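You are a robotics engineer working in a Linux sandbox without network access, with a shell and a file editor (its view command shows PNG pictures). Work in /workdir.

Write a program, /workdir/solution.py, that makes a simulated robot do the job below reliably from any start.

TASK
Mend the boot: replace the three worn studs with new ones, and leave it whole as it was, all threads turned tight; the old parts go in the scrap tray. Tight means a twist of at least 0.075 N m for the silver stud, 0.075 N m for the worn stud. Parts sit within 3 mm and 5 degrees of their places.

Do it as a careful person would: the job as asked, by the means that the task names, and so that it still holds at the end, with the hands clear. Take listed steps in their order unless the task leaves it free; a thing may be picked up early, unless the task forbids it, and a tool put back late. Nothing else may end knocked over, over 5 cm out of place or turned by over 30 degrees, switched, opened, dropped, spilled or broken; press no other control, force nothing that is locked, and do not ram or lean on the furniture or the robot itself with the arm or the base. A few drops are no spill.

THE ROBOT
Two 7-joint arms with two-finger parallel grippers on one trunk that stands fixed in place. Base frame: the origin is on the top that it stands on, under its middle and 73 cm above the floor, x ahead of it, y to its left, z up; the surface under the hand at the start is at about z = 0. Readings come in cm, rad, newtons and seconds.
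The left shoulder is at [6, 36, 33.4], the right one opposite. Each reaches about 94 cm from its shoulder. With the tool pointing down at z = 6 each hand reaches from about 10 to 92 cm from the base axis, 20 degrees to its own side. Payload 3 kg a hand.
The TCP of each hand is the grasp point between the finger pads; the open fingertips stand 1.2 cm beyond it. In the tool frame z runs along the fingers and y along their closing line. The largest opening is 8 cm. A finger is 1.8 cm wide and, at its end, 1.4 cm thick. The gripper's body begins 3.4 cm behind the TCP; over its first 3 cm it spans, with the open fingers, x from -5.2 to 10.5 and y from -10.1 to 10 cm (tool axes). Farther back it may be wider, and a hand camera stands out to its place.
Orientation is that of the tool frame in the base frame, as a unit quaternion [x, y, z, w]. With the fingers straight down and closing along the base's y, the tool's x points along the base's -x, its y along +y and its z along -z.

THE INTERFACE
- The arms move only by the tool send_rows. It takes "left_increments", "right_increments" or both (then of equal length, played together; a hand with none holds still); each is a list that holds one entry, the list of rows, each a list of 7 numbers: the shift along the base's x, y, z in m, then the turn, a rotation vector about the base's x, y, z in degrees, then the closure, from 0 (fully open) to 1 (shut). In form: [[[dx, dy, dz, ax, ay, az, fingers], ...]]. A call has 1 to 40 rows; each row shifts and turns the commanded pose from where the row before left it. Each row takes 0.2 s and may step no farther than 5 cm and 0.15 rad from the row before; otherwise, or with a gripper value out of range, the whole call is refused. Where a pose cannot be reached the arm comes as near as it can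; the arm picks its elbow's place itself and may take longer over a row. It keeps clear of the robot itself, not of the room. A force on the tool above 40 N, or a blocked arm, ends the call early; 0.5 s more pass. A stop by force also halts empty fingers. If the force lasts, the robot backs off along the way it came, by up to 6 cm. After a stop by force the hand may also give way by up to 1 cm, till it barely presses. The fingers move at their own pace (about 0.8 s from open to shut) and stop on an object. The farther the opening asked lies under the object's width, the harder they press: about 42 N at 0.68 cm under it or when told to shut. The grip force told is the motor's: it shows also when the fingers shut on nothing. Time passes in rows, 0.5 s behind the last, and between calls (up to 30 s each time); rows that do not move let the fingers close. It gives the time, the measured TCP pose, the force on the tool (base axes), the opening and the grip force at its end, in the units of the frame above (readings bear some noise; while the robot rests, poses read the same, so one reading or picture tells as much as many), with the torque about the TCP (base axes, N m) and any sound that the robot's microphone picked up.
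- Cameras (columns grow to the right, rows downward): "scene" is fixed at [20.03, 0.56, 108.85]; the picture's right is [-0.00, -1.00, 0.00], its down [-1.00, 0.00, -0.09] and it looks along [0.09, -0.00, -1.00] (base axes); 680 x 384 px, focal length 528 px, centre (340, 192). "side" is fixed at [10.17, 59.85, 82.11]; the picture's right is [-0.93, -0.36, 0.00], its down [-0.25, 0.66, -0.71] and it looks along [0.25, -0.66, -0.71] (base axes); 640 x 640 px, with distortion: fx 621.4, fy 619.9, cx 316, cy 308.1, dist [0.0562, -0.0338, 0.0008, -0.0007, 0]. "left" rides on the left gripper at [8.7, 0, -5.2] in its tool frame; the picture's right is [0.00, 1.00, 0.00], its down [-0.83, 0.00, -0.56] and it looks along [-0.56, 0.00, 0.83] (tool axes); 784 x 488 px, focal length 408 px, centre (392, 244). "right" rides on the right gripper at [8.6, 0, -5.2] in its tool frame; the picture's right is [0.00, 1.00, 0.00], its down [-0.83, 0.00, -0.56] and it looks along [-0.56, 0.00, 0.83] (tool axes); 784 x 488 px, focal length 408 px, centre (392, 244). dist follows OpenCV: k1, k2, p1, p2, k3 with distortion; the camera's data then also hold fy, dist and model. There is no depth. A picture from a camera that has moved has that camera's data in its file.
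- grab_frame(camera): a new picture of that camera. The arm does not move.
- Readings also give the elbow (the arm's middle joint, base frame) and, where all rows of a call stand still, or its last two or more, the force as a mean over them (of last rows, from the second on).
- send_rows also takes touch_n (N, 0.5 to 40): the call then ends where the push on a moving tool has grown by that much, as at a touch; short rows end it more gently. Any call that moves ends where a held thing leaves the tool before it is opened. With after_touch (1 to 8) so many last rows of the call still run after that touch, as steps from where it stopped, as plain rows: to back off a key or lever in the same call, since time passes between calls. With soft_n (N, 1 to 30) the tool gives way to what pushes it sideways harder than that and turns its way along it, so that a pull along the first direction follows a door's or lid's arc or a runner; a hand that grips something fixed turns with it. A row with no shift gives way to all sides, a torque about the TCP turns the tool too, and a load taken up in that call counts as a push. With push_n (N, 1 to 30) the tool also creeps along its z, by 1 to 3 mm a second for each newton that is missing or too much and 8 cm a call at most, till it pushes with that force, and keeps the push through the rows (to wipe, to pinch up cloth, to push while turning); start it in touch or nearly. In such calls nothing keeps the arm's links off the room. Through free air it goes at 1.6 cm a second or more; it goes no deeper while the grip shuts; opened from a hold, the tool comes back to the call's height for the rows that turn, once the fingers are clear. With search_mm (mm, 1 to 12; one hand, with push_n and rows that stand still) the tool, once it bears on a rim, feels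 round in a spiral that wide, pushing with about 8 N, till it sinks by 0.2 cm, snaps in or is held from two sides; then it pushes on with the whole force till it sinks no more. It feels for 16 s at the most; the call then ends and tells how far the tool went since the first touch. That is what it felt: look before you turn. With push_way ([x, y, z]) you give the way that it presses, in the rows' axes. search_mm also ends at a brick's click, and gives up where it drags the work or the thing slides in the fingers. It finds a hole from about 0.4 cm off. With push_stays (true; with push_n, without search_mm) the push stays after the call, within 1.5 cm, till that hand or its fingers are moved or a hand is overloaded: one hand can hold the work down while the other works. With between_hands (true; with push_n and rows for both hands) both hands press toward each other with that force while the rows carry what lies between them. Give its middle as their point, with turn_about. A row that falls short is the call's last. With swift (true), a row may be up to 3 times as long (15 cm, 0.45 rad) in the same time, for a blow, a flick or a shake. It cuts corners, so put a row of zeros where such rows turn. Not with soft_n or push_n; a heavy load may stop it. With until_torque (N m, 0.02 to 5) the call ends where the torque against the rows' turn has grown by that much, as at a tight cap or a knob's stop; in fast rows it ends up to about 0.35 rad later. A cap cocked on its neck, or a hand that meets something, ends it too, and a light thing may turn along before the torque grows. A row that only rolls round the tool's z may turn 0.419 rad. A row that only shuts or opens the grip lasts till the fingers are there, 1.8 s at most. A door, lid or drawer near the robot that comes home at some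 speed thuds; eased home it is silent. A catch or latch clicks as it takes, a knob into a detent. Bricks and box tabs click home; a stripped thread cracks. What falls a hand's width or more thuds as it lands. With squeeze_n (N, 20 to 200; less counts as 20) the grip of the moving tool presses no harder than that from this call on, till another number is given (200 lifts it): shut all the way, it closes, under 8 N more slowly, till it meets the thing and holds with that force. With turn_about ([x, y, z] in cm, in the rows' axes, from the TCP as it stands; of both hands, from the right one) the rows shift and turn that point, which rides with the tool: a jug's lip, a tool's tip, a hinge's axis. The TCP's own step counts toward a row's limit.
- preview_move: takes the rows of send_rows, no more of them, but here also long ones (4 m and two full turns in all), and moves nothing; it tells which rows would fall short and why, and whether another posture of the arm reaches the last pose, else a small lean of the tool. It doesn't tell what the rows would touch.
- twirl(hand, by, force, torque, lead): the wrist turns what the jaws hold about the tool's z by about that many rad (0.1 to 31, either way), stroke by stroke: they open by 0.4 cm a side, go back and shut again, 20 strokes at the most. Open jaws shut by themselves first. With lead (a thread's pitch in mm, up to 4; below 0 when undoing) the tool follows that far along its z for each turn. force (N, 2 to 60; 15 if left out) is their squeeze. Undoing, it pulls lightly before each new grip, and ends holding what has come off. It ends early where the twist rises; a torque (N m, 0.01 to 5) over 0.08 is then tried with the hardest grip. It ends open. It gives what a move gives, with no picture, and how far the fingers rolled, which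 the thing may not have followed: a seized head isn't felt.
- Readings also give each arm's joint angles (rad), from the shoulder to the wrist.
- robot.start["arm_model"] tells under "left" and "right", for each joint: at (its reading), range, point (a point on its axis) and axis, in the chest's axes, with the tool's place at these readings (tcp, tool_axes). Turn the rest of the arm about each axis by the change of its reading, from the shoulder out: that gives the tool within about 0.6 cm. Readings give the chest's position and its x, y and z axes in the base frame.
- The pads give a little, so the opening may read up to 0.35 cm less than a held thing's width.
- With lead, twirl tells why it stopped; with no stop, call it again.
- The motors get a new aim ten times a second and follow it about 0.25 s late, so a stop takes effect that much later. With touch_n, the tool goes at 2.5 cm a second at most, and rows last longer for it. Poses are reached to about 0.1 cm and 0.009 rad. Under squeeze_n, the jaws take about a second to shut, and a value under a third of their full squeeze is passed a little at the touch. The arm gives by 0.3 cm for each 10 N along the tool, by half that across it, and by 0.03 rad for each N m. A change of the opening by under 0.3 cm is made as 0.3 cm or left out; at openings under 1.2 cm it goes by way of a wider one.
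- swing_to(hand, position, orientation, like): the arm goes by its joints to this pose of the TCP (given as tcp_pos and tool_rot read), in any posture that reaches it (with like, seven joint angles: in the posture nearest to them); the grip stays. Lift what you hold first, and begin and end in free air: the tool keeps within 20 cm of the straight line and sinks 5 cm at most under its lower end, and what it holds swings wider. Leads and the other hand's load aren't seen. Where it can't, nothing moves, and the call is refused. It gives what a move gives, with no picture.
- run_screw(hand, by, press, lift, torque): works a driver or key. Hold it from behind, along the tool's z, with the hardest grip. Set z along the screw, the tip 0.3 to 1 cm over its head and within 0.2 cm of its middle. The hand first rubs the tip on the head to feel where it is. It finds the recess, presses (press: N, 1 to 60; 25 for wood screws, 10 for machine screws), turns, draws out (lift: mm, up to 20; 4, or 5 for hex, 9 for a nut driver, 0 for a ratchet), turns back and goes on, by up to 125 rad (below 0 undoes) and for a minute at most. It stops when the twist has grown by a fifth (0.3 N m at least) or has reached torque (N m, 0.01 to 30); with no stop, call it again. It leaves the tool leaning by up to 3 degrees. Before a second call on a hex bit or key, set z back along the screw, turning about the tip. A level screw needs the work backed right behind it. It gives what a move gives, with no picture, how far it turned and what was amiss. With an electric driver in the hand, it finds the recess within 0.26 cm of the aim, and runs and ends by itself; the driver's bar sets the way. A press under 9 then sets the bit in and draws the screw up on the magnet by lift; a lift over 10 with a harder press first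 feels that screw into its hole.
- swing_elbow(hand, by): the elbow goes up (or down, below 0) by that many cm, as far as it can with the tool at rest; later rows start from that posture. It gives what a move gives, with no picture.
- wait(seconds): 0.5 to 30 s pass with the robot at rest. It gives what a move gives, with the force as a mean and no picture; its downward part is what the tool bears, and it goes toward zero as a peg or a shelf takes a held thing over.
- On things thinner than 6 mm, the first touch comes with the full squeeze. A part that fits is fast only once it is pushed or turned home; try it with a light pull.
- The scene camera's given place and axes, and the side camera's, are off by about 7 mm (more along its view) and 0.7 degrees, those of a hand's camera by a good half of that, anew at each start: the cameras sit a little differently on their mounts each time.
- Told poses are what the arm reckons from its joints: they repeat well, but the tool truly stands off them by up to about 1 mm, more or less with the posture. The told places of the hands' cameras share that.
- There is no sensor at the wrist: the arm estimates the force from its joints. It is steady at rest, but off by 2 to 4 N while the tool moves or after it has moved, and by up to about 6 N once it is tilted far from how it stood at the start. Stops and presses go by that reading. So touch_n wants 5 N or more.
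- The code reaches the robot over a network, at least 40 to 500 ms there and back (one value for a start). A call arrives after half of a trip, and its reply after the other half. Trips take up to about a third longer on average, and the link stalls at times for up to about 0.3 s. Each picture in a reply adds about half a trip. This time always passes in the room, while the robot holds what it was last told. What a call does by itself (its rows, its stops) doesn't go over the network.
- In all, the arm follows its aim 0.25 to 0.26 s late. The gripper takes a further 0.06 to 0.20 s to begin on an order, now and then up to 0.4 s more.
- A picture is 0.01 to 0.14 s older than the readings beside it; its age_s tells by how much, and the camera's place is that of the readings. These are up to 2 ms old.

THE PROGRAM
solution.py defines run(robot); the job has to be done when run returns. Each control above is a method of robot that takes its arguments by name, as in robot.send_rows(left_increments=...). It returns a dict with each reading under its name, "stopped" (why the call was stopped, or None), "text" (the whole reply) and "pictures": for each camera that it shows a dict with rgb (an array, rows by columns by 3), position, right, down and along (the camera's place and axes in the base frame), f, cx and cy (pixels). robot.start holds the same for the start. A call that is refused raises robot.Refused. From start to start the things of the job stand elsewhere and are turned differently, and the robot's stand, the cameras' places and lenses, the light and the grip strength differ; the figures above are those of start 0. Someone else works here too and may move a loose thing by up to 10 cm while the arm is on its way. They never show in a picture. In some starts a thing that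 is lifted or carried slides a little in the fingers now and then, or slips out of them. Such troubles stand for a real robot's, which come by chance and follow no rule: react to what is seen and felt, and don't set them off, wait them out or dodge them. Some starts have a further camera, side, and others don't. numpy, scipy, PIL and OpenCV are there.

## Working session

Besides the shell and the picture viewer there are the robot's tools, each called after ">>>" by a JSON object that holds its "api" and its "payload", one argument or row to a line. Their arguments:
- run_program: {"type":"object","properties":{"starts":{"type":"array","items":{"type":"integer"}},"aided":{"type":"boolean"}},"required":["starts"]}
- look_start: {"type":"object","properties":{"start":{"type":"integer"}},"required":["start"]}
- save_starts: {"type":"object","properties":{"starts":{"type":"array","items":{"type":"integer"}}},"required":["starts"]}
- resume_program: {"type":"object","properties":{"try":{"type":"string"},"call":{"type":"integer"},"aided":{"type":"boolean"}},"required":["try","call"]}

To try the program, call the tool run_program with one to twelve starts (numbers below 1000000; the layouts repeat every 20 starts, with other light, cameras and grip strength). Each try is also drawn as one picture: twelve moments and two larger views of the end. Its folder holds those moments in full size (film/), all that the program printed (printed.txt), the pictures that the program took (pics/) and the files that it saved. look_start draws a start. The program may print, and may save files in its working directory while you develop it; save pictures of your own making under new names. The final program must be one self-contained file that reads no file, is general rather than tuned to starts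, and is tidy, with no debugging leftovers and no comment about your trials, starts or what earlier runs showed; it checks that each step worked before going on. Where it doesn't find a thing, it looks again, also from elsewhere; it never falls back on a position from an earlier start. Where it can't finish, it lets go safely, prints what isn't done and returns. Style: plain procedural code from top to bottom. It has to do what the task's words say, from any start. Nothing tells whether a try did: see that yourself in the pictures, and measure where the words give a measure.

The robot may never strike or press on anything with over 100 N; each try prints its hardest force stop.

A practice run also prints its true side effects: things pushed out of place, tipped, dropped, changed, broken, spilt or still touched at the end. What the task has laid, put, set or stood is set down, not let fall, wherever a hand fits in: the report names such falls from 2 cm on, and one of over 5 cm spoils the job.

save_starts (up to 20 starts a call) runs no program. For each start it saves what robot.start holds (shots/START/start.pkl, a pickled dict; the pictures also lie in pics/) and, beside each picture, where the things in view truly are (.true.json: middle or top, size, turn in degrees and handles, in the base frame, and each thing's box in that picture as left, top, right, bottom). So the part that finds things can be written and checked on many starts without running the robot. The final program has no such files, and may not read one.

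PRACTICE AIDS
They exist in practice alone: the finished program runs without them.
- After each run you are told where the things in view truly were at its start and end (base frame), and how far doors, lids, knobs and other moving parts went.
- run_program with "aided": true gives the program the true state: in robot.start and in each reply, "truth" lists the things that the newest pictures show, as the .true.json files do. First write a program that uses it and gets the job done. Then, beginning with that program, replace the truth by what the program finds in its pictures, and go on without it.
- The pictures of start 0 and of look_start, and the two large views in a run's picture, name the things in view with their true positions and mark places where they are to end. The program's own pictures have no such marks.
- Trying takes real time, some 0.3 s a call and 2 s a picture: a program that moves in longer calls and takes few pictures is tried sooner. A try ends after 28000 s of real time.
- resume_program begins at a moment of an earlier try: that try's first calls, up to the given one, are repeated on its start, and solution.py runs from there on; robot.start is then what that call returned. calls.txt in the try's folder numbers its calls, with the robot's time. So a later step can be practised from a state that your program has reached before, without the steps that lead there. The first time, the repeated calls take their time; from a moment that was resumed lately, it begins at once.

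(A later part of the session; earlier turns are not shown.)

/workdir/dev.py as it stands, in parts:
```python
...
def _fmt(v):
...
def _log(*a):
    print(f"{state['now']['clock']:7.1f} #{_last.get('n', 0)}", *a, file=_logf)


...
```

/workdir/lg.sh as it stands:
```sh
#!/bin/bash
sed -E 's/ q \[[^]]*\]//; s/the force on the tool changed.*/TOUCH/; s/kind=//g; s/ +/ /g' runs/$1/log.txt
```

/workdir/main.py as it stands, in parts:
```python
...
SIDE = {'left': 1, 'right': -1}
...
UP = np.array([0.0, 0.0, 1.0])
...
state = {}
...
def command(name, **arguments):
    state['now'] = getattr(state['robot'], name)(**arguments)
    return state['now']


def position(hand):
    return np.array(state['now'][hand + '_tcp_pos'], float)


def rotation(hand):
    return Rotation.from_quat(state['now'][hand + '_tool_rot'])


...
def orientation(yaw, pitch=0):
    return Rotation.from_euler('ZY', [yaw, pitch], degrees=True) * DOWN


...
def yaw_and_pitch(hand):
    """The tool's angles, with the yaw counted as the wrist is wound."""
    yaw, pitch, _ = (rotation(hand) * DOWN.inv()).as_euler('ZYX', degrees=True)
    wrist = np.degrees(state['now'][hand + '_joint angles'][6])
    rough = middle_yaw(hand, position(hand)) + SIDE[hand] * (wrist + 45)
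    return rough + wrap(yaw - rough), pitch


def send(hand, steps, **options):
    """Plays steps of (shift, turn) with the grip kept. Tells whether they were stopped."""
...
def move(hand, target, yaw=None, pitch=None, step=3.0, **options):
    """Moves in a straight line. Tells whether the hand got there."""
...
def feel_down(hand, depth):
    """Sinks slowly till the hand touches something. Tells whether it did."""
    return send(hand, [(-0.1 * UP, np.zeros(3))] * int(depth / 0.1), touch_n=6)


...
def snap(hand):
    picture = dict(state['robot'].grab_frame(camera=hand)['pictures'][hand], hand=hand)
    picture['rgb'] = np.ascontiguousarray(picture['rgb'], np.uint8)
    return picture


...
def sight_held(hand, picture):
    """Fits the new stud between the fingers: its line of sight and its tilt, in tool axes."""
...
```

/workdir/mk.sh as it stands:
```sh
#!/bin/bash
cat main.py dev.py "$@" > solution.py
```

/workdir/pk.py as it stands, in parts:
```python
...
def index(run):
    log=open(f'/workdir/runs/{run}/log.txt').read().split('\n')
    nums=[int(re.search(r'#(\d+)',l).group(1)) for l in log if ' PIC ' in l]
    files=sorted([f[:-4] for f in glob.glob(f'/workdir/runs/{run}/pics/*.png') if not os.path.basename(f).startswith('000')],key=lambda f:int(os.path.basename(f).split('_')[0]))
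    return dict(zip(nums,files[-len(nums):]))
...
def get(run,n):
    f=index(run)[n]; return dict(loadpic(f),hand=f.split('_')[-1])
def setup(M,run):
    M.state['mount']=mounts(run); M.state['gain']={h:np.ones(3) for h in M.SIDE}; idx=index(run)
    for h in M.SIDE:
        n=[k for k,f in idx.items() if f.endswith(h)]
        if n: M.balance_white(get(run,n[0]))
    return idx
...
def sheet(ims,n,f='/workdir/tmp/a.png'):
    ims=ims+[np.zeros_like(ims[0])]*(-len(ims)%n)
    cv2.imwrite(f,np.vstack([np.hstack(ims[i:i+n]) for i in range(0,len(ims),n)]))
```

```bash
cd /workdir && grep -h -E "mount|DROP|calibrate" runs/010_start*/log.txt | cut -c1-220; ./lg.sh 009_start0 | sed -n '/>> take_new_stud/,/<< tighten/p' | head -110 | cut -c1-200
```

```text
    0.0 #1       TRUTH [('silver', [32.4, 14.3, 17.3], 0, -90.0), ('silver', [27.0, -19.0, 3.0], 0, -90.0), ('silver', [33.0, -19.0, 3.0], 0, -90.0), ('silver', [37.5, 1.7, 17.3], 0, -90.0), ('silver', [32.3, -4.1, 17.3]
    7.2 #5 >> calibrate [left]
   46.6 #24 << calibrate  -> None
   46.6 #24 mount [ 0.25 -0.45  0.34] [0.2  0.05 0.01] sole 16.76080400132279
DROP 0 [29.82 -6.52 24.27] [('s', [29.9, -6.4, 2.4], 0, -89.0)]
DROP 1 [ 32.97 -19.06  20.75] [('s', [29.9, -6.4, 2.4], 0, -89.0)]
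DROP 2 [ 32.94 -19.1    6.08] [('s', [29.9, -6.4, 2.4], 0, -89.0)]
    0.0 #1       TRUTH [('silver', [32.4, -0.7, 17.3], 0, -90.0), ('silver', [27.0, -34.0, 3.0], 0, -90.0), ('silver', [33.0, -34.0, 3.0], 0, -90.0), ('silver', [37.5, -13.3, 17.3], 0, -90.0), ('silver', [32.3, -19.1, 17
    5.8 #5 >> calibrate [left]
   46.2 #23 << calibrate  -> None
   46.2 #23 mount [-0.33 -0.19 -0.09] [-0.01 -0.16 -0.04] sole 16.700173742069374
DROP 0 [ 33.87 -12.27  24.16] [('s', [33.4, -12.1, 17.9], 0, -97.0)]
DROP 1 [ 32.92 -33.96  16.84] [('s', [33.4, -12.1, 17.9], 0, -97.0), ('s', [30.0, -23.0, 2.0], 90, 27.0)]
DROP 2 [37.76 -6.79 24.16] [('s', [33.4, -12.1, 17.9], 0, -97.0), ('s', [30.0, -23.0, 2.0], 90, 32.0), ('s', [53.3, -7.4, 0.8], 101, 144.0)]
    0.0 #1       TRUTH [('silver', [32.4, 14.3, 17.3], 0, -90.0), ('silver', [27.0, -19.0, 3.0], 0, -90.0), ('silver', [33.0, -19.0, 3.0], 0, -90.0), ('silver', [37.5, 1.7, 17.3], 0, -90.0), ('silver', [32.3, -4.1, 17.3]
    8.8 #6 >> calibrate [left]
   46.0 #24 << calibrate  -> None
   46.0 #24 mount [-0.04  0.25  0.12] [-0.26  0.2   0.14] sole 16.709525966051284
DROP 0 [32.48  9.89 24.16] [('s', [32.5, 9.8, 17.9], 0, -90.0)]
DROP 1 [ 32.98 -18.54  24.23] [('s', [32.5, 9.8, 17.9], 0, -90.0), ('s', [33.0, -23.1, 2.0], 101, 90.0)]
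DROP 2 [ 37.69 -12.6   24.2 ] [('s', [32.5, 9.8, 17.9], 0, -90.0), ('s', [33.0, -23.1, 2.0], 101, 90.0), ('s', [44.9, -3.9, 2.0], 101, -41.0)]
    0.0 #1       TRUTH [('silver', [32.4, 4.3, 17.3], 0, -90.0), ('silver', [27.0, -29.0, 3.0], 0, -90.0), ('silver', [33.0, -29.0, 3.0], 0, -90.0), ('silver', [37.5, -8.3, 17.3], 0, -90.0), ('silver', [32.3, -14.1, 17.3
    6.5 #6 >> calibrate [left]
   37.1 #25 << calibrate  -> None
   37.1 #25 mount [-0.   -0.22 -0.27] [ 0.07 -0.1  -0.01] sole 16.699248145464995
DROP 0 [ 29.95 -10.86  24.22] [('s', [16.5, -0.4, 0.8], 90, -173.0)]
DROP 1 [ 33.17 -25.23  24.19] [('s', [16.5, -0.4, 0.8], 90, -173.0), ('s', [32.7, -25.4, 2.4], 0, -98.0)]
DROP 2 [36.5  -2.98 24.23] [('s', [16.5, -0.4, 0.8], 90, -173.0), ('s', [32.7, -25.4, 2.4], 0, -98.0), ('s', [43.4, -6.5, 2.0], 90, 160.0)]
    0.0 #1       TRUTH [('silver', [32.3, 4.3, 17.3], 0, -90.0), ('silver', [27.0, -29.0, 3.0], 0, -90.0), ('silver', [33.0, -29.0, 3.0], 0, -90.0), ('silver', [37.5, -8.3, 17.3], 0, -90.0), ('silver', [32.3, -14.1, 17.3
    5.0 #5 >> calibrate [left]
   37.9 #24 << calibrate  -> None
   37.9 #24 mount [0.14 0.1  0.38] [-0.41 -0.42 -0.19] sole 16.71087879804686
DROP 0 [35.76 -0.34 24.18] [('s', [37.1, 1.4, 17.5], 101, 17.0)]
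DROP 1 [ 33.06 -19.35  24.25] [('s', [37.1, 1.4, 17.5], 101, 17.0), ('s', [34.0, -21.5, 2.0], 90, 150.0)]
DROP 2 [ 38.88 -28.97  11.28] [('s', [37.1, 1.4, 17.5], 101, 17.0), ('s', [34.0, -21.5, 2.0], 90, 150.0), ('s', [40.5, -24.5, 2.0], 101, 24.0)]
    0.0 #1       TRUTH [('silver', [32.4, 4.3, 17.3], 0, -90.0), ('silver', [27.0, -29.0, 3.0], 0, -90.0), ('silver', [33.0, -29.0, 3.0], 0, -90.0), ('silver', [37.5, -8.3, 17.3], 0, -90.0), ('silver', [32.3, -14.1, 17.3
    4.8 #5 >> calibrate [left]
   36.5 #23 << calibrate  -> None
   36.5 #23 mount [ 0.28 -0.07  0.11] [-0.15  0.06  0.12] sole 16.698959008088497
DROP 0 [ 26.87 -28.89   6.89] []
DROP 1 [34.73  2.31 24.23] [('s', [17.2, -25.4, 0.8], 101, -132.0)]
DROP 2 [34.77 -2.67 24.19] [('s', [17.2, -25.4, 0.8], 101, -132.0), ('s', [32.0, -2.0, 17.5], 101, -114.0)]
    0.0 #1       TRUTH [('silver', [32.4, 4.3, 17.3], 0, -90.0), ('silver', [27.0, -29.0, 3.0], 0, -90.0), ('silver', [33.0, -29.0, 3.0], 0, -90.0), ('silver', [37.5, -8.3, 17.3], 0, -90.0), ('silver', [32.3, -14.1, 17.3
    5.2 #5 >> calibrate [left]
   39.4 #23 << calibrate  -> None
   39.4 #23 mount [ 0.17 -0.05  0.25] [-0.12  0.23  0.08] sole 16.66052614441122
DROP 0 [ 27.06 -28.96   7.41] [('s', [30.1, -28.6, 3.2], 90, -113.0)]
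    0.0 #1       TRUTH [('silver', [32.4, 4.3, 17.3], 0, -90.0), ('silver', [27.0, -29.0, 3.0], 0, -90.0), ('silver', [33.0, -29.0, 3.0], 0, -90.0), ('silver', [37.5, -8.3, 17.3], 0, -90.0), ('silver', [32.3, -14.1, 17.3
    4.8 #5 >> calibrate [left]
   37.5 #23 << calibrate  -> None
   37.5 #23 mount [ 0.2   0.17 -1.02] [ 0.02  0.   -0.  ] sole 16.668928012414685
DROP 0 [ 27.79 -25.44  24.2 ] [('s', [26.5, -22.3, 2.0], 101, 94.0)]
DROP 1 [33.07 -8.58 24.16] [('s', [26.5, -22.3, 2.0], 101, 94.0), ('s', [35.1, -11.0, 17.5], 101, 129.0)]
DROP 2 [ 38.91 -28.87  19.56] [('s', [26.5, -22.3, 2.0], 101, 94.0), ('s', [35.1, -11.0, 17.5], 101, 129.0), ('s', [40.2, -33.4, 2.0], 90, -11.0)]
 700.4 #142 >> take_new_stud [left]
 702.3 #143 . send_ l 2 [34.15, -1.39, 40.0] F [-1.4, -2.0, -1.5] w 2.77 
 706.9 #144 . send_ l 20 [35.26, -21.79, 24.22] F [-0.2, -1.0, -0.3] w 2.77 
 707.8 #145 . send_ l 1 [35.41, -21.79, 24.1] F [-0.4, -1.2, 0.4] w 2.77 
 708.6 #146 . send_ l 1 [35.31, -21.81, 24.14] F [0.2, -1.2, 0.2] w 2.77 
 708.6 #147 PIC left
 708.6 #147 = rack_in [] -> {area=70.13 at=[ 32.87 -23.84 2.4 ]}
 708.6 #147 = studs_in_rack [{area=70.13 at=[ 32.87 -23.84 2.4 ]}] -> [{new at=[ 26.93 -23.97 2.4 ] turn=0.97 score=0.56} {new at=[ 32.95 -23.94 2.4 ] turn=-1.07 score=0.56} {new at=[ 38.97 -23.94 2.4
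 710.2 #148 . send_ l 3 [26.93, -23.93, 24.15] F [-0.4, -1.9, -0.6] w 2.77 
 711.4 #149 . swing l [[by 20]] [26.89, -23.95, 24.1] F [-0.3, -1.7, -1.5] w 2.77 ['left hand out of reach, approached as far as the arm can: row 1']
 718.6 #150 . send_ l 6 [[touch_n 10]] [26.94, -23.98, 7.69] F [-0.4, -0.7, -1.0] w 2.77 
 718.6 #151 PIC left
 718.6 #151 = look_closely [left new [ 26.93 -23.97 2.4 ] -119.03] -> {new at=[ 27.05 -23.99 2.4 ] turn=-0.13 score=0.60}
 718.6 #151 = crossing [[{new at=[ 26.93 -23.97 2.4 ] turn=0.97 score=0.56} {new at=[ 27.05 -23.99 2.4 ] turn=-0.13 score=0.60}]] -> [[ 27.08 -23.89 2.59] 0.05]
 720.0 #152 . send_ l 1 [27.17, -23.83, 6.87] F [-0.3, 0.1, 0.0] w 2.77 
 721.6 #153 . send_ l 1 [[touch_n 10]] [27.14, -23.82, 4.5] F [0.2, -1.6, -0.7] w 2.77 
 724.6 #154 . send_ l 15 [[touch_n 6]] [27.17, -23.89, 3.73] F [-1.7, -1.6, 0.8] w 2.77 stopped in row 12 (left hand): TOUCH
 724.6 #154 = straddle [left {new at=[ 27.13 -23.86 2.59] turn=-0.13 score=0.60} -120.13] -> True
 725.4 #155 . send_ l 1 [26.99, -23.92, 3.96] F [-1.3, -2.2, -2.0] w 2.77 
 726.2 #156 . send_ l 1 [27.09, -23.94, 3.86] F [-0.1, -0.9, -0.9] w 2.77 
 727.7 #157 . send_ l 2 [27.1, -23.94, 3.85] F [-0.3, -0.9, -0.8] w 1.48 
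 729.5 #158 . send_ l 6 [[touch_n 12]] [27.13, -23.9, 5.14] F [-1.2, -0.9, -2.6] w 1.48 
 727.7 #158 TRUTH [('silver', [27.1, -24.0, 4.3], 1, -90.0)]
 729.5 #158 << take_new_stud -> True
 729.5 #158 >> start_thread [left {socket at=[36.64 9.34 16.61] turn=4.02 score=0.78}]
 731.6 #159 . send_ l 7 [27.12, -23.84, 24.06] F [-1.7, -1.4, -1.9] w 1.48 
 729.5 #159 TRUTH [('silver', [27.1, -23.9, 23.3], 2, -90.0)]
 735.0 #160 . send_ l 14 [36.62, 9.28, 24.04] F [-0.3, -2.2, -1.5] w 1.48 
 731.6 #160 TRUTH [('silver', [36.7, 9.3, 23.3], 1, 4.0), ('scrap ', [32.0, 24.5, 2.5], 0, -90.0)]
 735.9 #161 . send_ l 1 [36.65, 9.3, 24.14] F [-0.9, -3.1, -1.9] w 1.48 
 736.7 #162 . send_ l 1 [36.72, 9.44, 21.92] F [-0.8, -2.1, -0.4] w 1.48 
 735.9 #162 TRUTH [('silver', [36.8, 9.4, 21.2], 2, 4.0)]
 737.6 #163 . send_ l 1 [36.63, 9.33, 21.9] F [0.1, -2.4, 0.4] w 1.48 
 737.6 #164 PIC left
 737.6 #164 = sight_held [left] -> {at=[-0.14 0.07 1.45] tilt=0.74 score=0.64}
 739.7 #165 . send_ l 1 [[touch_n 10]] [36.6, 9.29, 19.36] F [0.2, -2.0, 0.1] w 1.48 
 737.6 #165 TRUTH [('silver', [36.7, 9.2, 18.6], 2, 4.0)]
 742.1 #166 . send_ l 15 [[touch_n 6]] [36.55, 9.33, 18.64] F [-1.9, 0.6, -0.4] w 1.44 stopped in row 9 (left hand): TOUCH
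 739.7 #166 TRUTH [('silver', [36.6, 9.3, 17.9], 0, 4.0)]
 746.7 #167 . send_ l 20 [[push_n 5] [turn_about [0.14 0.01 -2.03]]] [36.74, 9.35, 18.6] F [-6.3, -3.9, 5.2] w 1.44 
 747.8 #168 . send_ l 8 [[touch_n 5]] [36.73, 9.35, 18.6] F [-1.2, -2.8, 0.3] w 1.44 stopped in row 2 (left hand): TOUCH
 749.1 #169 . send_ l 2 [36.82, 9.46, 18.57] F [-1.2, -2.1, 0.1] w 2.77 
 749.1 #169 << start_thread -> [36.65 9.36 17.16]
 749.1 #169 >> tighten [left [36.65 9.36 17.16]]
 750.1 #170 . send_ l 2 [36.81, 9.49, 22.5] F [0.1, -2.0, -1.9] w 2.77 
 751.2 #171 . send_ l 2 [36.67, 9.27, 22.48] F [0.4, -2.0, -0.8] w 2.77 
 752.0 #172 . send_ l 1 [36.66, 9.36, 22.48] F [0.2, -2.2, -0.4] w 2.77 
 752.0 #173 PIC left
 752.0 #173 = look_closely [left new [36.65 9.36 17.16] -156.00] -> {new at=[36.67 9.29 17.16] turn=32.91 score=0.63}
 757.1 #174 . send_ l 20 [36.63, 9.34, 22.43] F [-2.0, -1.4, -1.1] w 2.77 
 757.1 #175 PIC left
 757.1 #175 = look_closely [left new [36.65 9.36 17.16] -16.00] -> {new at=[36.64 9.35 17.16] turn=34.32 score=0.62}
 757.1 #175 = crossing [[{new at=[36.67 9.29 17.16] turn=32.91 score=0.63} {new at=[36.64 9.35 17.16] turn=34.32 score=0.62}]] -> [[36.66 9.32 17.14] 0.03]
 757.1 #175 = measure_stud [left [36.65 9.36 17.16]] -> {new at=[36.66 9.32 17.14] turn=34.32 score=0.62}
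 760.2 #176 . send_ l 10 [36.66, 9.37, 21.1] F [-1.6, -2.0, 0.5] w 2.77 
 761.8 #177 . send_ l 1 [[touch_n 10]] [36.6, 9.32, 18.6] F [-1.2, -0.4, 0.1] w 2.77 
 763.1 #178 . send_ l 2 [36.64, 9.33, 18.62] F [1.5, -0.3, 0.2] w 1.44 
 823.6 #179 . twirl l [[by 17] [force 25] [torque 0.12] [lead 1.00]] [36.65, 9.28, 18.4] F [-1.3, -0.8, -0.3] w 2.44 17.0 
 763.1 #179 TRUTH [('silver', [36.6, 9.3, 17.6], 0, -11.0)]
 824.6 #180 . send_ l 2 [36.65, 9.28, 18.4] F [-1.3, -0.8, -0.4] w 2.77 
 825.6 #181 . send_ l 2 [36.58, 9.21, 22.5] F [-0.5, -0.7, -1.4] w 2.77 
 826.5 #182 . send_ l 1 [36.7, 9.33, 22.45] F [-1.0, -1.1, -0.9] w 2.77 
 827.3 #183 . send_ l 1 [36.66, 9.31, 22.38] F [-1.1, -0.7, 0.2] w 2.77 
 827.3 #184 PIC left
 827.3 #184 = look_closely [left new [36.66 9.32 17.14] -156.03] -> {new at=[36.86 9.34 17.14] turn=18.99 score=0.63}
 832.6 #185 . send_ l 21 [36.67, 9.35, 22.4] F [-0.8, -1.9, -1.1] w 2.77 
 832.6 #186 PIC left
 832.6 #186 = look_closely [left new [36.66 9.32 17.14] -16.03] -> {new at=[36.44 9.43 17.14] turn=19.79 score=0.51}
 832.6 #186 = crossing [[{new at=[36.86 9.34 17.14] turn=18.99 score=0.63} {new at=[36.44 9.43 17.14] turn=19.79 score=0.51}]] -> [[36.66 9.31 16.85] 0.05]
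 832.6 #186 = measure_stud [left [36.66 9.32 17.14]] -> {new at=[36.66 9.31 16.85] turn=19.79 score=0.51}
 836.2 #187 . send_ l 13 [36.7, 9.27, 20.87] F [-1.3, -1.9, -1.1] w 2.77 
 837.2 #188 . send_ l 1 [36.6, 9.4, 20.74] F [-0.6, -2.2, -0.7] w 2.77 
 838.0 #189 . send_ l 1 [36.74, 9.23, 20.85] F [-1.4, -0.8, -1.0] w 2.77 
 839.7 #190 . send_ l 1 [[touch_n 10]] [36.63, 9.32, 18.27] F [0.2, -0.7, -1.0] w 2.77 
 841.0 #191 . send_ l 2 [36.66, 9.32, 18.26] F [1.5, -0.8, -0.6] w 1.44 
 899.1 #192 . twirl l [[by 17] [force 25] [torque 0.12] [lead 1.00]] [36.63, 9.28, 18.0] F [-1.8, -1.8, -1.4] w 2.48 13.98 the twist at the wrist rose to the torque asked for 
 841.0 #192 TRUTH [('silver', [36.6, 9.3, 17.3], 0, -102.0)]
 900.1 #193 . send_ l 2 [36.63, 9.27, 18.0] F [-1.7, -2.1, -1.1] w 2.77 
 901.2 #194 . send_ l 2 [36.57, 9.35, 22.15] F [-0.6, -2.2, -2.3] w 2.77 
 902.0 #195 . send_ l 1 [36.68, 9.21, 22.14] F [-1.7, -1.5, -2.0] w 2.77 
 903.5 #196 . send_ l 4 [36.58, 9.34, 22.15] F [-1.3, -1.3, -0.7] w 2.77 
 903.5 #197 PIC left
 903.5 #197 = look_closely [left new [36.66 9.31 16.85] -156.04] -> {new at=[36.78 9.33 16.85] turn=48.36 score=0.60}
 908.7 #198 . send_ l 21 [36.57, 9.26, 22.14] F [-1.7, -0.1, -0.7] w 2.77 
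 909.6 #199 . send_ l 1 [36.7, 9.37, 22.15] F [-1.9, -0.6, -0.6] w 2.77 
 909.6 #200 PIC left
 909.6 #200 = look_closely [left new [36.66 9.31 16.85] -16.04] -> {new at=[36.49 9.4 16.85] turn=47.68 score=0.57}
 909.6 #200 = crossing [[{new at=[36.78 9.33 16.85] turn=48.36 score=0.60} {new at=[36.49 9.4 16.85] turn=47.68 score=0.57}]] -> [[36.64 9.31 16.65] 0.04]
 909.6 #200 = measure_stud [left [36.66 9.31 16.85]] -> {new at=[36.64 9.31 16.65] turn=47.68 score=0.57}
 912.4 #201 . send_ l 9 [36.59, 9.25, 20.67] F [-0.8, -0.5, -0.7] w 2.77 
 913.2 #202 . send_ l 1 [36.7, 9.32, 20.57] F [-1.1, -1.1, -0.8] w 2.77 
 914.9 #203 . send_ l 1 [[touch_n 10]] [36.57, 9.32, 18.11] F [-1.5, -0.2, -0.4] w 2.77 
 916.3 #204 . send_ l 2 [36.6, 9.34, 18.11] F [0.3, 0.5, -0.3] w 1.44 
 927.6 #205 . twirl l [[by 8.65] [force 25] [torque 0.12] [lead 1.00]] [36.61, 9.32, 18.09] F [-1.4, -1.0, 0.0] w 2.48 0.035 the twist at the wrist rose to the torque asked for 
 928.6 #206 . send_ l 2 [36.61, 9.32, 18.08] F [-1.5, -1.1, 0.0] w 2.77 
 928.6 #206 << tighten -> True
 933.8 #210 >> take_new_stud [left]
 935.5 #211 . send_ l 2 [34.68, -0.91, 39.98] F [-1.3, -2.0, -2.3] w 2.77 
 938.3 #212 . send_ l 10 [31.34, -21.25, 23.97] F [-0.9, -0.3, -0.5] w 2.77 
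 939.1 #213 . send_ l 1 [31.41, -21.24, 24.16] F [-1.4, -1.3, -1.4] w 2.77 
 939.1 #214 PIC left
 939.1 #214 = rack_in [] -> {area=70.60 at=[ 32.88 -23.87 2.4 ]}
 939.1 #214 = studs_in_rack [{area=70.60 at=[ 32.88 -23.87 2.4 ]}] -> [{new at=[ 32.93 -24.04 2.4 ] turn=1.68 score=0.56} {new at=[ 38.95 -23.97 2.4 ] turn=4.54 score=0.54}]
 940.7 #215 . send_ l 2 [32.92, -23.98, 24.15] F [-2.0, 0.4, -1.1] w 2.77 
 941.9 #216 . swing l [[by 20]] [32.95, -23.96, 24.15] F [-1.3, -1.9, -1.3] w 2.77 ['left hand out of reach, approached as far as the arm can: row 1']
 949.2 #217 . send_ l 6 [[touch_n 10]] [32.95, -24.05, 7.64] F [-2.0, -0.8, 0.0] w 2.77 
 949.2 #218 PIC left
 949.2 #218 = look_closely [left new [ 32.93 -24.04 2.4 ] -58.32] -> {new at=[ 33.01 -23.96 2.4 ] turn=0.40 score=0.63}
 949.2 #218 = crossing [[{new at=[ 32.93 -24.04 2.4 ] turn=1.68 score=0.56} {new at=[ 33.01 -23.96 2.4 ] turn=0.40 score=0.63}]] -> [[ 32.99 -24.04 2.33] 0.05]
 950.4 #219 . send_ l 1 [32.97, -24.0, 6.57] F [-0.7, -0.8, -1.2] w 2.77 
```

```bash
cd /workdir && grep -E " mount " runs/009_start0/log.txt; sed -n 160,168p runs/009_start0/calls.txt | cut -c1-200; python3 -c "
import main as M, pk, numpy as np
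idx=pk.setup(M,'009_start0'); print(M.state['gain'], M.state['mount']); print(list(idx.keys()))
"; cat kin.py | head -60
```

```text
   34.6 #26 mount [-0.12  0.07 -0.17] [-0.3  -0.14 -0.04] sole 16.84959855493916
  696.3 #138 mount [ 0.35  0.41 -0.09] [-0.12  0.12  0.04] sole 16.608448442132804
160 735.0 s send_rows
161 735.9 s send_rows
162 736.7 s send_rows
163 737.6 s send_rows
164 737.7 s grab_frame
165 739.7 s send_rows
166 742.1 s send_rows
167 746.7 s send_rows
168 747.8 s send_rows
{'left': array([1.001, 1.   , 0.988]), 'right': array([0.982, 1.   , 1.006])} {'left': array([ 0.35 ,  0.41 , -0.09 , -0.002,  0.002,  0.001]), 'right': array([-0.12 ,  0.07 , -0.17 , -0.005, -0.002, -0.001])}
[5, 9, 12, 14, 16, 18, 22, 26, 29, 31, 36, 49, 54, 63, 68, 80, 84, 91, 95, 107, 111, 118, 124, 126, 130, 132, 136, 138, 140, 142, 147, 151, 164, 173, 175, 184, 186, 197, 200, 210, 214, 218, 228, 237, 239, 249, 252, 262, 265, 274, 277, 281, 294, 303, 305, 313, 315, 325, 327, 335]
import pickle, numpy as np
from scipy.spatial.transform import Rotation as Rot
from scipy.optimize import least_squares
np.set_printoptions(suppress=True,precision=3,linewidth=200)
d0=pickle.load(open('/workdir/shots/0/start.pkl','rb'))
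def fk(h,q,model=d0['arm_model']):
    m=model[h]; R=np.eye(3); t=np.zeros(3); pts=[]
    for a,p,ax,qq in zip(m['at'],m['point'],m['axis'],q):
        pts.append(R@np.array(p)+t+[0,0,33.4])
        Rj=Rot.from_rotvec(np.array(ax)/np.linalg.norm(ax)*(qq-a)).as_matrix()
        t=t+R@(np.array(p)-Rj@np.array(p)); R=R@Rj
    return R@np.array(m['tcp'])+t+[0,0,33.4], R@np.array(m['tool_axes']).T, np.array(pts)
def ik(h,p,R,q0):
    rg=np.array(d0['arm_model'][h]['range'])
    def f(q):
        a,B,_=fk(h,q); return np.r_[a-p,20*Rot.from_matrix(B@R.T).as_rotvec(),0.01*(q-q0)]
    s=least_squares(f,np.clip(q0,rg[:,0]+1e-3,rg[:,1]-1e-3),bounds=(rg[:,0],rg[:,1]))
    return s.x,np.linalg.norm(s.fun[:6])
```

```bash
cd /workdir && python3 -c "
import pk, cv2, numpy as np
ims=[]
for r,k in (('010_start13',-3),('010_start13',-2),('010_start6',-3),('010_start14',-3)):
    idx=pk.index(r); n=list(idx)[k]; ims.append(pk.get(r,n)['rgb'][:,:,::-1])
pk.sheet(ims,2)
"
```

```text
(no output)
```

View /workdir/tmp/a.png

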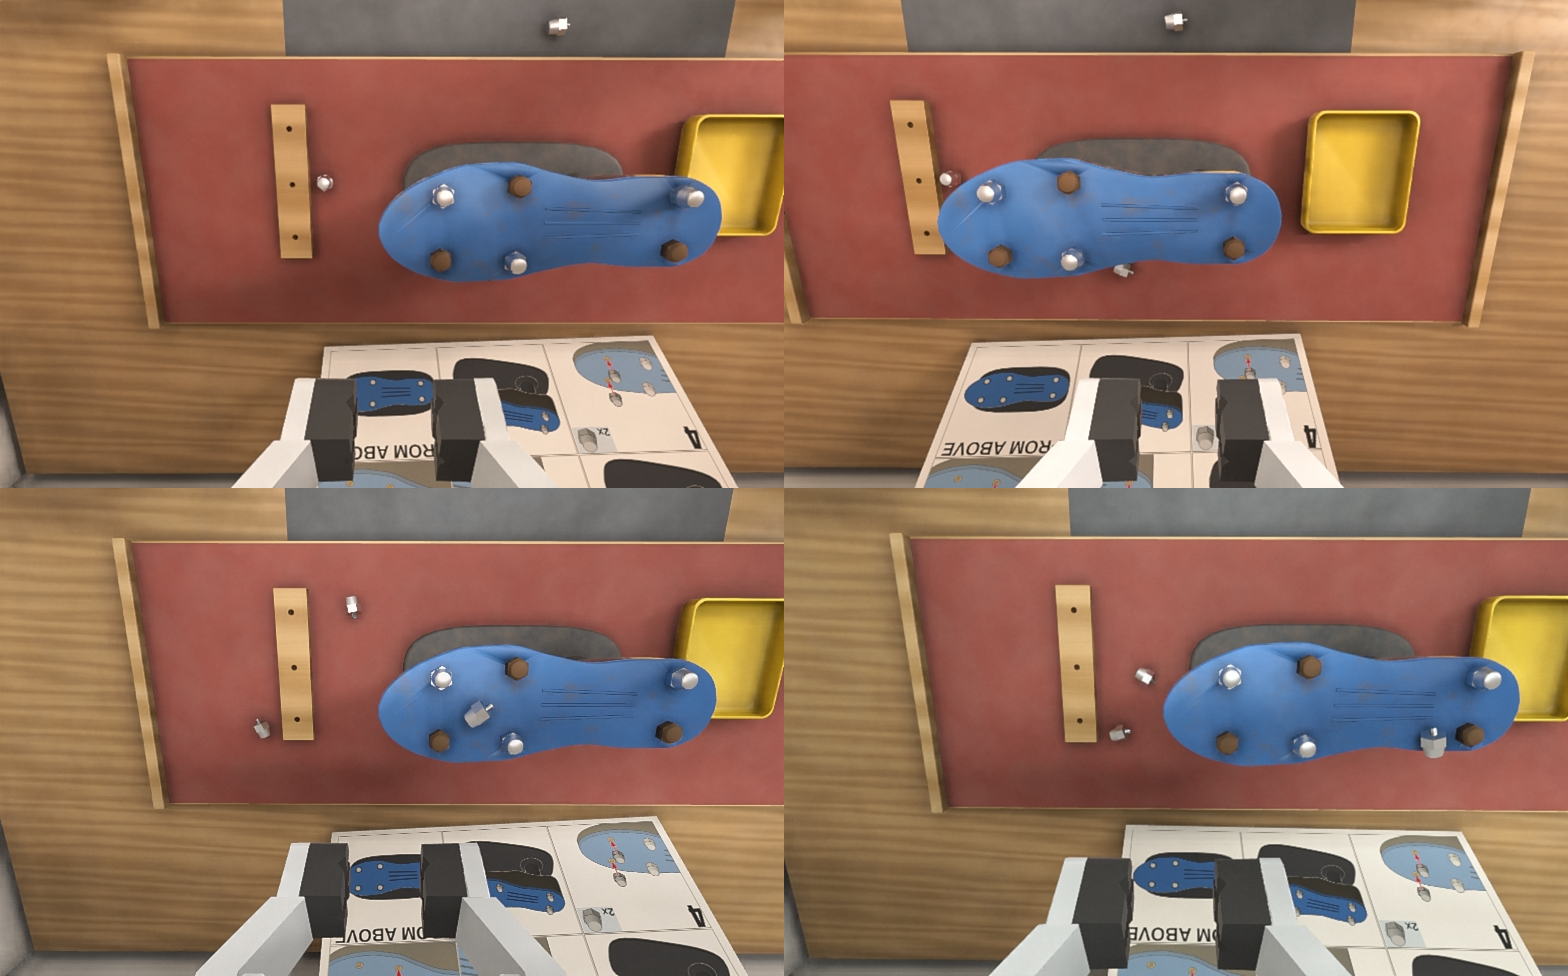

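```bash
cd /workdir && cat > tmp/exp2.py <<'EOF'


def dev_run(robot):
    state.update(robot=robot, now=robot.start, sole_z=16.7, closure={'left': 1.0, 'right': 0.65},
                 mount={'left': np.array([0.35, 0.41, -0.09, *np.radians([-0.12, 0.12, 0.04])])}, gain={hand: np.ones(3) for hand in SIDE})
    h = 'left'
    S = np.array([36.65, 9.32, 16.7])
    yaw = yaw_and_pitch(h)[0]
    tip = np.array([-0.08, 0.0, 2.0])
    for pitch, offset in ((30, 0), (22, 0), (15, 0), (10, 0), (0, 0.35), (0, 0)):
        R = orientation(yaw, pitch)
        move(h, S - R.apply(tip) + 2.0 * UP + [0, offset, 0], yaw, pitch)
        move(h, S - R.apply(tip) + 0.5 * UP + [0, offset, 0], yaw, pitch, touch_n=10)
        feel_down(h, 1.2)
        total = 0
        took = False
        for n in (1, 2, 3, 4):
            send(h, [(np.zeros(3), -6 * UP)] * n, push_n=5, push_way=[0, 0, -1], turn_about=rotation(h).apply(tip).tolist())
            total += 6 * n
            send(h, [(0.05 * UP, np.zeros(3))] * 3)
            took = send(h, [(0.05 * UP, np.zeros(3))] * 8, touch_n=5)
            t = [x for x in robot.grab_frame(camera=h)['truth'] if 'stud' in x['name'] and abs(x['centre'][1] - 9.3) < 1.5 and x['centre'][0] > 35]
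            _log('RESULT', pitch, offset, total, took, [(x['centre'], x['tilt']) for x in t])
            if took:
                break
            feel_down(h, 1.2)
        if took:
            send(h, [(-0.05 * UP, np.zeros(3))] * 3)
            send(h, [(np.zeros(3), 6 * UP)] * (total // 6 + 10), turn_about=rotation(h).apply(tip).tolist())
            stuck = send(h, [(0.1 * UP, np.zeros(3))] * 8, touch_n=8)
            _log('RESULT undo stuck', stuck)
            if stuck:
                command('twirl', hand=h, by=-6, force=30, lead=-1)
        move(h, position(h) + 2 * UP)
        _log('RESULT held', _fmt(sight_held(h, snap(h))))
EOF
./mk.sh tmp/exp2.py
```

```text
(no output)
```

>>> {"api": "resume_program", "payload": {
  "try": "009_start0",
  "call": 163,
  "aided": true
}}

```text
start 0: the program ran to its end; ended at 953 s after 139 calls; force stops 1, the hardest at 40 N; side effects: none; picture: runs/011_start0/film.png
truly, at the start (base frame, cm): silver stud middle [32.3, 9.3, 17.3], turned -90.0 degrees; silver stud middle [27.0, -24.0, 3.0], turned -90.0 degrees; silver stud middle [33.0, -24.0, 3.0], turned -90.0 degrees; silver stud middle [37.5, -3.3, 17.3], turned -90.0 degrees; silver stud middle [32.3, -9.1, 17.3], turned -90.0 degrees; silver stud middle [39.0, -24.0, 3.0], turned -90.0 degrees; worn stud middle [36.6, 9.3, 17.0], turned -90.0 degrees; worn stud middle [31.6, -3.3, 17.0], turned -90.0 degrees; worn stud middle [37.4, -9.1, 17.0], turned -90.0 degrees; scrap tray top [32.0, 24.5, 1.6], turned -90.0 degrees; mounted football boot middle [34.5, -0.4, 9.0], turned -90.0 degrees; football boot leaflet middle [62.1, -0.3, 13.3], turned -90.0 degrees
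truly, at the end (base frame, cm): silver stud middle [32.3, 9.3, 17.3], turned -90.0 degrees; silver stud middle [36.6, 9.3, 17.9], turned -74.0 degrees; silver stud middle [33.0, -24.0, 3.0], turned -90.0 degrees; silver stud middle [37.5, -3.3, 17.3], turned -90.0 degrees; silver stud middle [32.3, -9.1, 17.3], turned -90.0 degrees; silver stud middle [39.0, -24.0, 3.0], turned -90.0 degrees; worn stud middle [32.2, 25.0, 2.5], turned -150.0 degrees; worn stud middle [29.6, 23.3, 2.5], turned -150.0 degrees; worn stud middle [34.9, 23.4, 2.5], turned -15.0 degrees; scrap tray top [32.0, 24.5, 1.6], turned -90.0 degrees; mounted football boot middle [34.5, -0.4, 9.0], turned -90.0 degrees; red work board middle [35.0, -0.5, 1.2], turned -90.0 degrees; scrap tray middle [32.0, 24.5, 2.5], turned -90.0 degrees; football boot leaflet middle [62.1, -0.3, 13.3], turned -90.0 degrees
end 953.0 cpu 3
```

```bash
cd /workdir; grep RESULT runs/011_start0/log.txt | cut -c1-200; ./lg.sh 011_start0 | grep -v TRUTH | tail -75 | cut -c1-170
```

```text
  747.0 #7 RESULT 30 0 6 False [([37.2, 8.9, 18.2], 30)]
  754.0 #12 RESULT 30 0 18 False [([37.2, 8.8, 18.1], 30)]
  760.5 #17 RESULT 30 0 36 False [([37.0, 8.7, 18.2], 30)]
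  767.6 #22 RESULT 30 0 60 False [([36.7, 8.6, 18.1], 30)]
  770.6 #25 RESULT held {at=[-0.09  0.08  1.45] tilt=2.91 score=0.62}
  781.3 #32 RESULT 22 0 6 False [([37.1, 9.0, 18.2], 22)]
  788.3 #37 RESULT 22 0 18 False [([37.1, 8.9, 18.0], 22)]
  794.8 #42 RESULT 22 0 36 False [([36.9, 8.8, 18.2], 23)]
  801.7 #47 RESULT 22 0 60 False [([36.7, 8.8, 18.2], 22)]
  804.8 #50 RESULT held {at=[-0.11  0.02  1.45] tilt=3.40 score=0.63}
  815.6 #57 RESULT 15 0 6 False [([37.0, 9.1, 18.3], 15)]
  822.1 #62 RESULT 15 0 18 False [([37.0, 9.1, 18.2], 15)]
  828.7 #67 RESULT 15 0 36 False [([36.8, 9.0, 18.3], 16)]
  835.6 #72 RESULT 15 0 60 False [([36.7, 9.0, 18.3], 15)]
  838.1 #75 RESULT held {at=[0.06 0.07 1.45] tilt=-18.40 score=0.57}
  848.0 #82 RESULT 10 0 6 True [([36.6, 9.3, 17.9], 0)]
  854.1 #85 RESULT undo stuck True
  886.6 #88 RESULT held {at=[-0.5  -0.    1.45] tilt=12.23 score=0.32}
  896.2 #95 RESULT 0 0.35 6 False [([36.6, 9.7, 18.3], 2)]
  902.7 #100 RESULT 0 0.35 18 False [([36.6, 9.8, 18.2], 1)]
  909.5 #105 RESULT 0 0.35 36 False [([36.6, 9.7, 18.2], 1)]
  916.5 #110 RESULT 0 0.35 60 False [([36.6, 9.8, 18.2], 1)]
  919.3 #113 RESULT held {at=[0.48 0.05 1.45] tilt=11.44 score=0.30}
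  929.9 #121 RESULT 0 0 6 False [([36.6, 9.3, 17.9], 0)]
  936.5 #126 RESULT 0 0 18 False [([36.6, 9.3, 17.9], 0)]
  943.3 #131 RESULT 0 0 36 False [([36.6, 9.3, 17.9], 0)]
  950.3 #136 RESULT 0 0 60 False [([36.6, 9.3, 17.9], 0)]
  953.0 #139 RESULT held {at=[0.99 0.08 1.45] tilt=12.51 score=0.26}
 848.0 #81 . send_ l 8 [[touch_n 5]] [36.88, 9.15, 18.72] F [-0.4, 0.1, -0.4] w 1.44 stopped in row 6 (left hand): TOUCH
 848.0 #82 PIC left
 848.0 #82 RESULT 10 0 6 True [([36.6, 9.3, 17.9], 0)]
 849.5 #83 . send_ l 3 [36.88, 9.15, 18.72] F [-1.4, 0.4, 2.8] w 1.44 
 852.4 #84 . send_ l 11 [[turn_about [-0.23 0.14 -1.98]]] [36.9, 9.46, 18.75] F [1.1, -1.0, 1.5] w 1.44 
 854.1 #85 . send_ l 8 [[touch_n 8]] [36.9, 9.46, 18.78] F [-1.7, -1.0, -0.4] w 1.44 stopped in row 6 (left hand): TOUCH
 854.1 #85 RESULT undo stuck True
 885.3 #86 . twirl l [[by -6] [force 30] [lead -1]] [36.8, 9.4, 18.95] F [0.4, -2.0, -1.1] w 2.44 -6.004 
 886.6 #87 . send_ l 1 [36.78, 9.45, 20.95] F [-1.7, -2.0, -2.2] w 1.11 
 886.6 #88 PIC left
 886.6 #88 = sight_held [left] -> {at=[-0.5 -0. 1.45] tilt=12.23 score=0.32}
 886.6 #88 RESULT held {at=[-0.5 -0. 1.45] tilt=12.23 score=0.32}
 889.0 #89 . send_ l 7 [36.63, 9.65, 20.71] F [-1.6, -2.3, -0.8] w 1.11 
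 890.5 #90 . send_ l 1 [[touch_n 10]] [36.53, 9.69, 19.82] F [-1.4, -1.9, 1.0] w 1.11 stopped in row 1 (left hand): TOUCH
 891.9 #91 . send_ l 11 [[touch_n 6]] [36.54, 9.7, 19.82] F [-0.9, -1.5, 0.4] w 1.11 stopped in row 4 (left hand): TOUCH
 892.7 #92 . send_ l 1 [[push_n 5] [push_way [0 0 -1]] [turn_about [0.06 -0.03 -2.00]]] [36.56, 9.67, 19.81] F [-1.7, -0.5, 3.8] w 1.11 
 894.0 #93 . send_ l 3 [36.55, 9.65, 19.81] F [-1.6, -0.9, 1.6] w 1.11 
 896.2 #94 . send_ l 8 [[touch_n 5]] [36.54, 9.76, 20.21] F [-0.8, -0.9, -0.7] w 1.11 
 896.2 #95 PIC left
 896.2 #95 RESULT 0 0.35 6 False [([36.6, 9.7, 18.3], 2)]
 898.1 #96 . send_ l 11 [[touch_n 6]] [36.54, 9.73, 19.81] F [-1.2, -0.8, -0.1] w 1.11 stopped in row 5 (left hand): TOUCH
 899.2 #97 . send_ l 2 [[push_n 5] [push_way [0 0 -1]] [turn_about [0.06 -0.04 -2.00]]] [36.65, 9.69, 19.8] F [-2.5, -0.3, 7.1] w 1.11 
 900.5 #98 . send_ l 3 [36.59, 9.75, 19.8] F [-0.4, -1.6, 3.2] w 1.11 
 902.7 #99 . send_ l 8 [[touch_n 5]] [36.57, 9.77, 20.09] F [-1.7, -1.2, -0.4] w 1.11 
 902.7 #100 PIC left
 902.7 #100 RESULT 0 0.35 18 False [([36.6, 9.8, 18.2], 1)]
 904.8 #101 . send_ l 11 [[touch_n 6]] [36.59, 9.77, 19.82] F [-1.8, -1.3, 0.2] w 1.11 stopped in row 6 (left hand): TOUCH
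 906.0 #102 . send_ l 3 [[push_n 5] [push_way [0 0 -1]] [turn_about [0.05 -0.06 -2.00]]] [36.62, 9.69, 19.81] F [-0.5, -0.7, 4.3] w 1.11 
 907.3 #103 . send_ l 3 [36.62, 9.74, 19.81] F [-1.4, -3.0, 2.8] w 1.11 
 909.5 #104 . send_ l 8 [[touch_n 5]] [36.61, 9.76, 20.12] F [-1.3, -1.7, -1.3] w 1.11 
 909.5 #105 PIC left
 909.5 #105 RESULT 0 0.35 36 False [([36.6, 9.7, 18.2], 1)]
 911.5 #106 . send_ l 11 [[touch_n 6]] [36.62, 9.75, 19.82] F [-1.0, -1.8, -0.7] w 1.11 stopped in row 6 (left hand): TOUCH
 913.0 #107 . send_ l 4 [[push_n 5] [push_way [0 0 -1]] [turn_about [0.04 -0.07 -2.00]]] [36.7, 9.71, 19.84] F [-2.4, 0.9, 6.6] w 1.11 
 914.2 #108 . send_ l 3 [36.69, 9.76, 19.85] F [-0.7, -2.0, 2.2] w 1.11 
 916.5 #109 . send_ l 8 [[touch_n 5]] [36.58, 9.79, 20.08] F [-0.4, -1.0, -1.0] w 1.11 
 916.5 #110 PIC left
 916.5 #110 RESULT 0 0.35 60 False [([36.6, 9.8, 18.2], 1)]
 918.5 #111 . send_ l 11 [[touch_n 6]] [36.62, 9.76, 19.84] F [-1.0, -1.6, 0.4] w 1.11 stopped in row 6 (left hand): TOUCH
 919.3 #112 . send_ l 1 [36.62, 9.79, 21.81] F [-2.2, -1.1, -3.1] w 1.11 
 919.3 #113 PIC left
 919.3 #113 = sight_held [left] -> {at=[0.48 0.05 1.45] tilt=11.44 score=0.30}
 919.3 #113 RESULT held {at=[0.48 0.05 1.45] tilt=11.44 score=0.30}
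 922.2 #114 . send_ l 9 [36.69, 9.3, 20.77] F [-0.7, -1.2, -1.4] w 1.04 
 923.0 #115 . send_ l 1 [36.51, 9.33, 20.73] F [-0.9, -0.7, -1.9] w 1.04 
 924.2 #116 . send_ l 1 [[touch_n 10]] [36.56, 9.23, 20.34] F [-2.9, -1.4, 0.6] w 0.0 stopped in row 1 (left hand): the force on the tool passed its limit at 40 N (the re
 925.6 #117 . send_ l 11 [[touch_n 6]] [36.58, 9.22, 20.34] F [-2.0, -1.4, -0.4] w 0.0 stopped in row 4 (left hand): TOUCH
 926.4 #118 . send_ l 1 [[push_n 5] [push_way [0 0 -1]] [turn_about [0.08 -0.03 -2.00]]] [36.6, 9.19, 20.34] F [-3.9, -4.6, 4.6] w 0.0 
 927.6 #119 . send_ l 3 [36.64, 9.28, 20.32] F [-1.7, -3.0, 2.1] w 0.0 
 929.9 #120 . send_ l 8 [[touch_n 5]] [36.66, 9.3, 20.65] F [-2.3, -1.4, -1.9] w 0.0 
 929.9 #121 PIC left
 929.9 #121 RESULT 0 0 6 False [([36.6, 9.3, 17.9], 0)]
 932.0 #122 . send_ l 11 [[touch_n 6]] [36.64, 9.3, 20.33] F [-1.5, -1.7, -1.0] w 0.0 stopped in row 6 (left hand): TOUCH
 933.0 #123 . send_ l 2 [[push_n 5] [push_way [0 0 -1]] [turn_about [0.08 -0.04 -2.00]]] [36.65, 9.22, 20.31] F [-4.4, -2.4, 5.7] w 0.0 
 934.3 #124 . send_ l 3 [36.66, 9.21, 20.31] F [-1.9, -4.3, 2.9] w 0.0 
 936.5 #125 . send_ l 8 [[touch_n 5]] [36.58, 9.26, 20.53] F [-1.1, -1.0, -1.8] w 0.0 
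 936.5 #126 PIC left
 936.5 #126 RESULT 0 0 18 False [([36.6, 9.3, 17.9], 0)]
 938.6 #127 . send_ l 11 [[touch_n 6]] [36.58, 9.25, 20.35] F [-0.8, -2.1, -0.5] w 0.0 stopped in row 6 (left hand): TOUCH
 939.8 #128 . send_ l 3 [[push_n 5] [push_way [0 0 -1]] [turn_about [0.07 -0.06 -2.00]]] [36.62, 9.23, 20.34] F [-1.6, -2.7, 5.9] w 0.0 
 941.0 #129 . send_ l 3 [36.67, 9.26, 20.33] F [-1.2, -3.7, 2.0] w 0.0 
 943.3 #130 . send_ l 8 [[touch_n 5]] [36.65, 9.29, 20.56] F [0.0, -1.2, -1.2] w 0.0 
 943.3 #131 PIC left
 943.3 #131 RESULT 0 0 36 False [([36.6, 9.3, 17.9], 0)]
 945.4 #132 . send_ l 11 [[touch_n 6]] [36.67, 9.29, 20.33] F [-0.2, -1.1, -1.4] w 0.0 stopped in row 6 (left hand): TOUCH
 946.8 #133 . send_ l 4 [[push_n 5] [push_way [0 0 -1]] [turn_about [0.03 -0.08 -2.00]]] [36.68, 9.28, 20.32] F [-3.3, 1.4, 7.0] w 0.0 
 948.1 #134 . send_ l 3 [36.7, 9.28, 20.32] F [-1.0, -2.3, 2.2] w 0.0 
 950.3 #135 . send_ l 8 [[touch_n 5]] [36.67, 9.3, 20.62] F [-1.1, -1.2, -0.9] w 0.0 
 950.3 #136 PIC left
 950.3 #136 RESULT 0 0 60 False [([36.6, 9.3, 17.9], 0)]
 952.1 #137 . send_ l 11 [[touch_n 6]] [36.66, 9.29, 20.31] F [-1.4, -1.7, -0.7] w 0.0 stopped in row 5 (left hand): TOUCH
 953.0 #138 . send_ l 1 [36.65, 9.33, 22.35] F [-1.5, -1.6, -1.8] w 0.0 
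 953.0 #139 PIC left
 953.0 #139 = sight_held [left] -> {at=[0.99 0.08 1.45] tilt=12.51 score=0.26}
 953.0 #139 RESULT held {at=[0.99 0.08 1.45] tilt=12.51 score=0.26}
```

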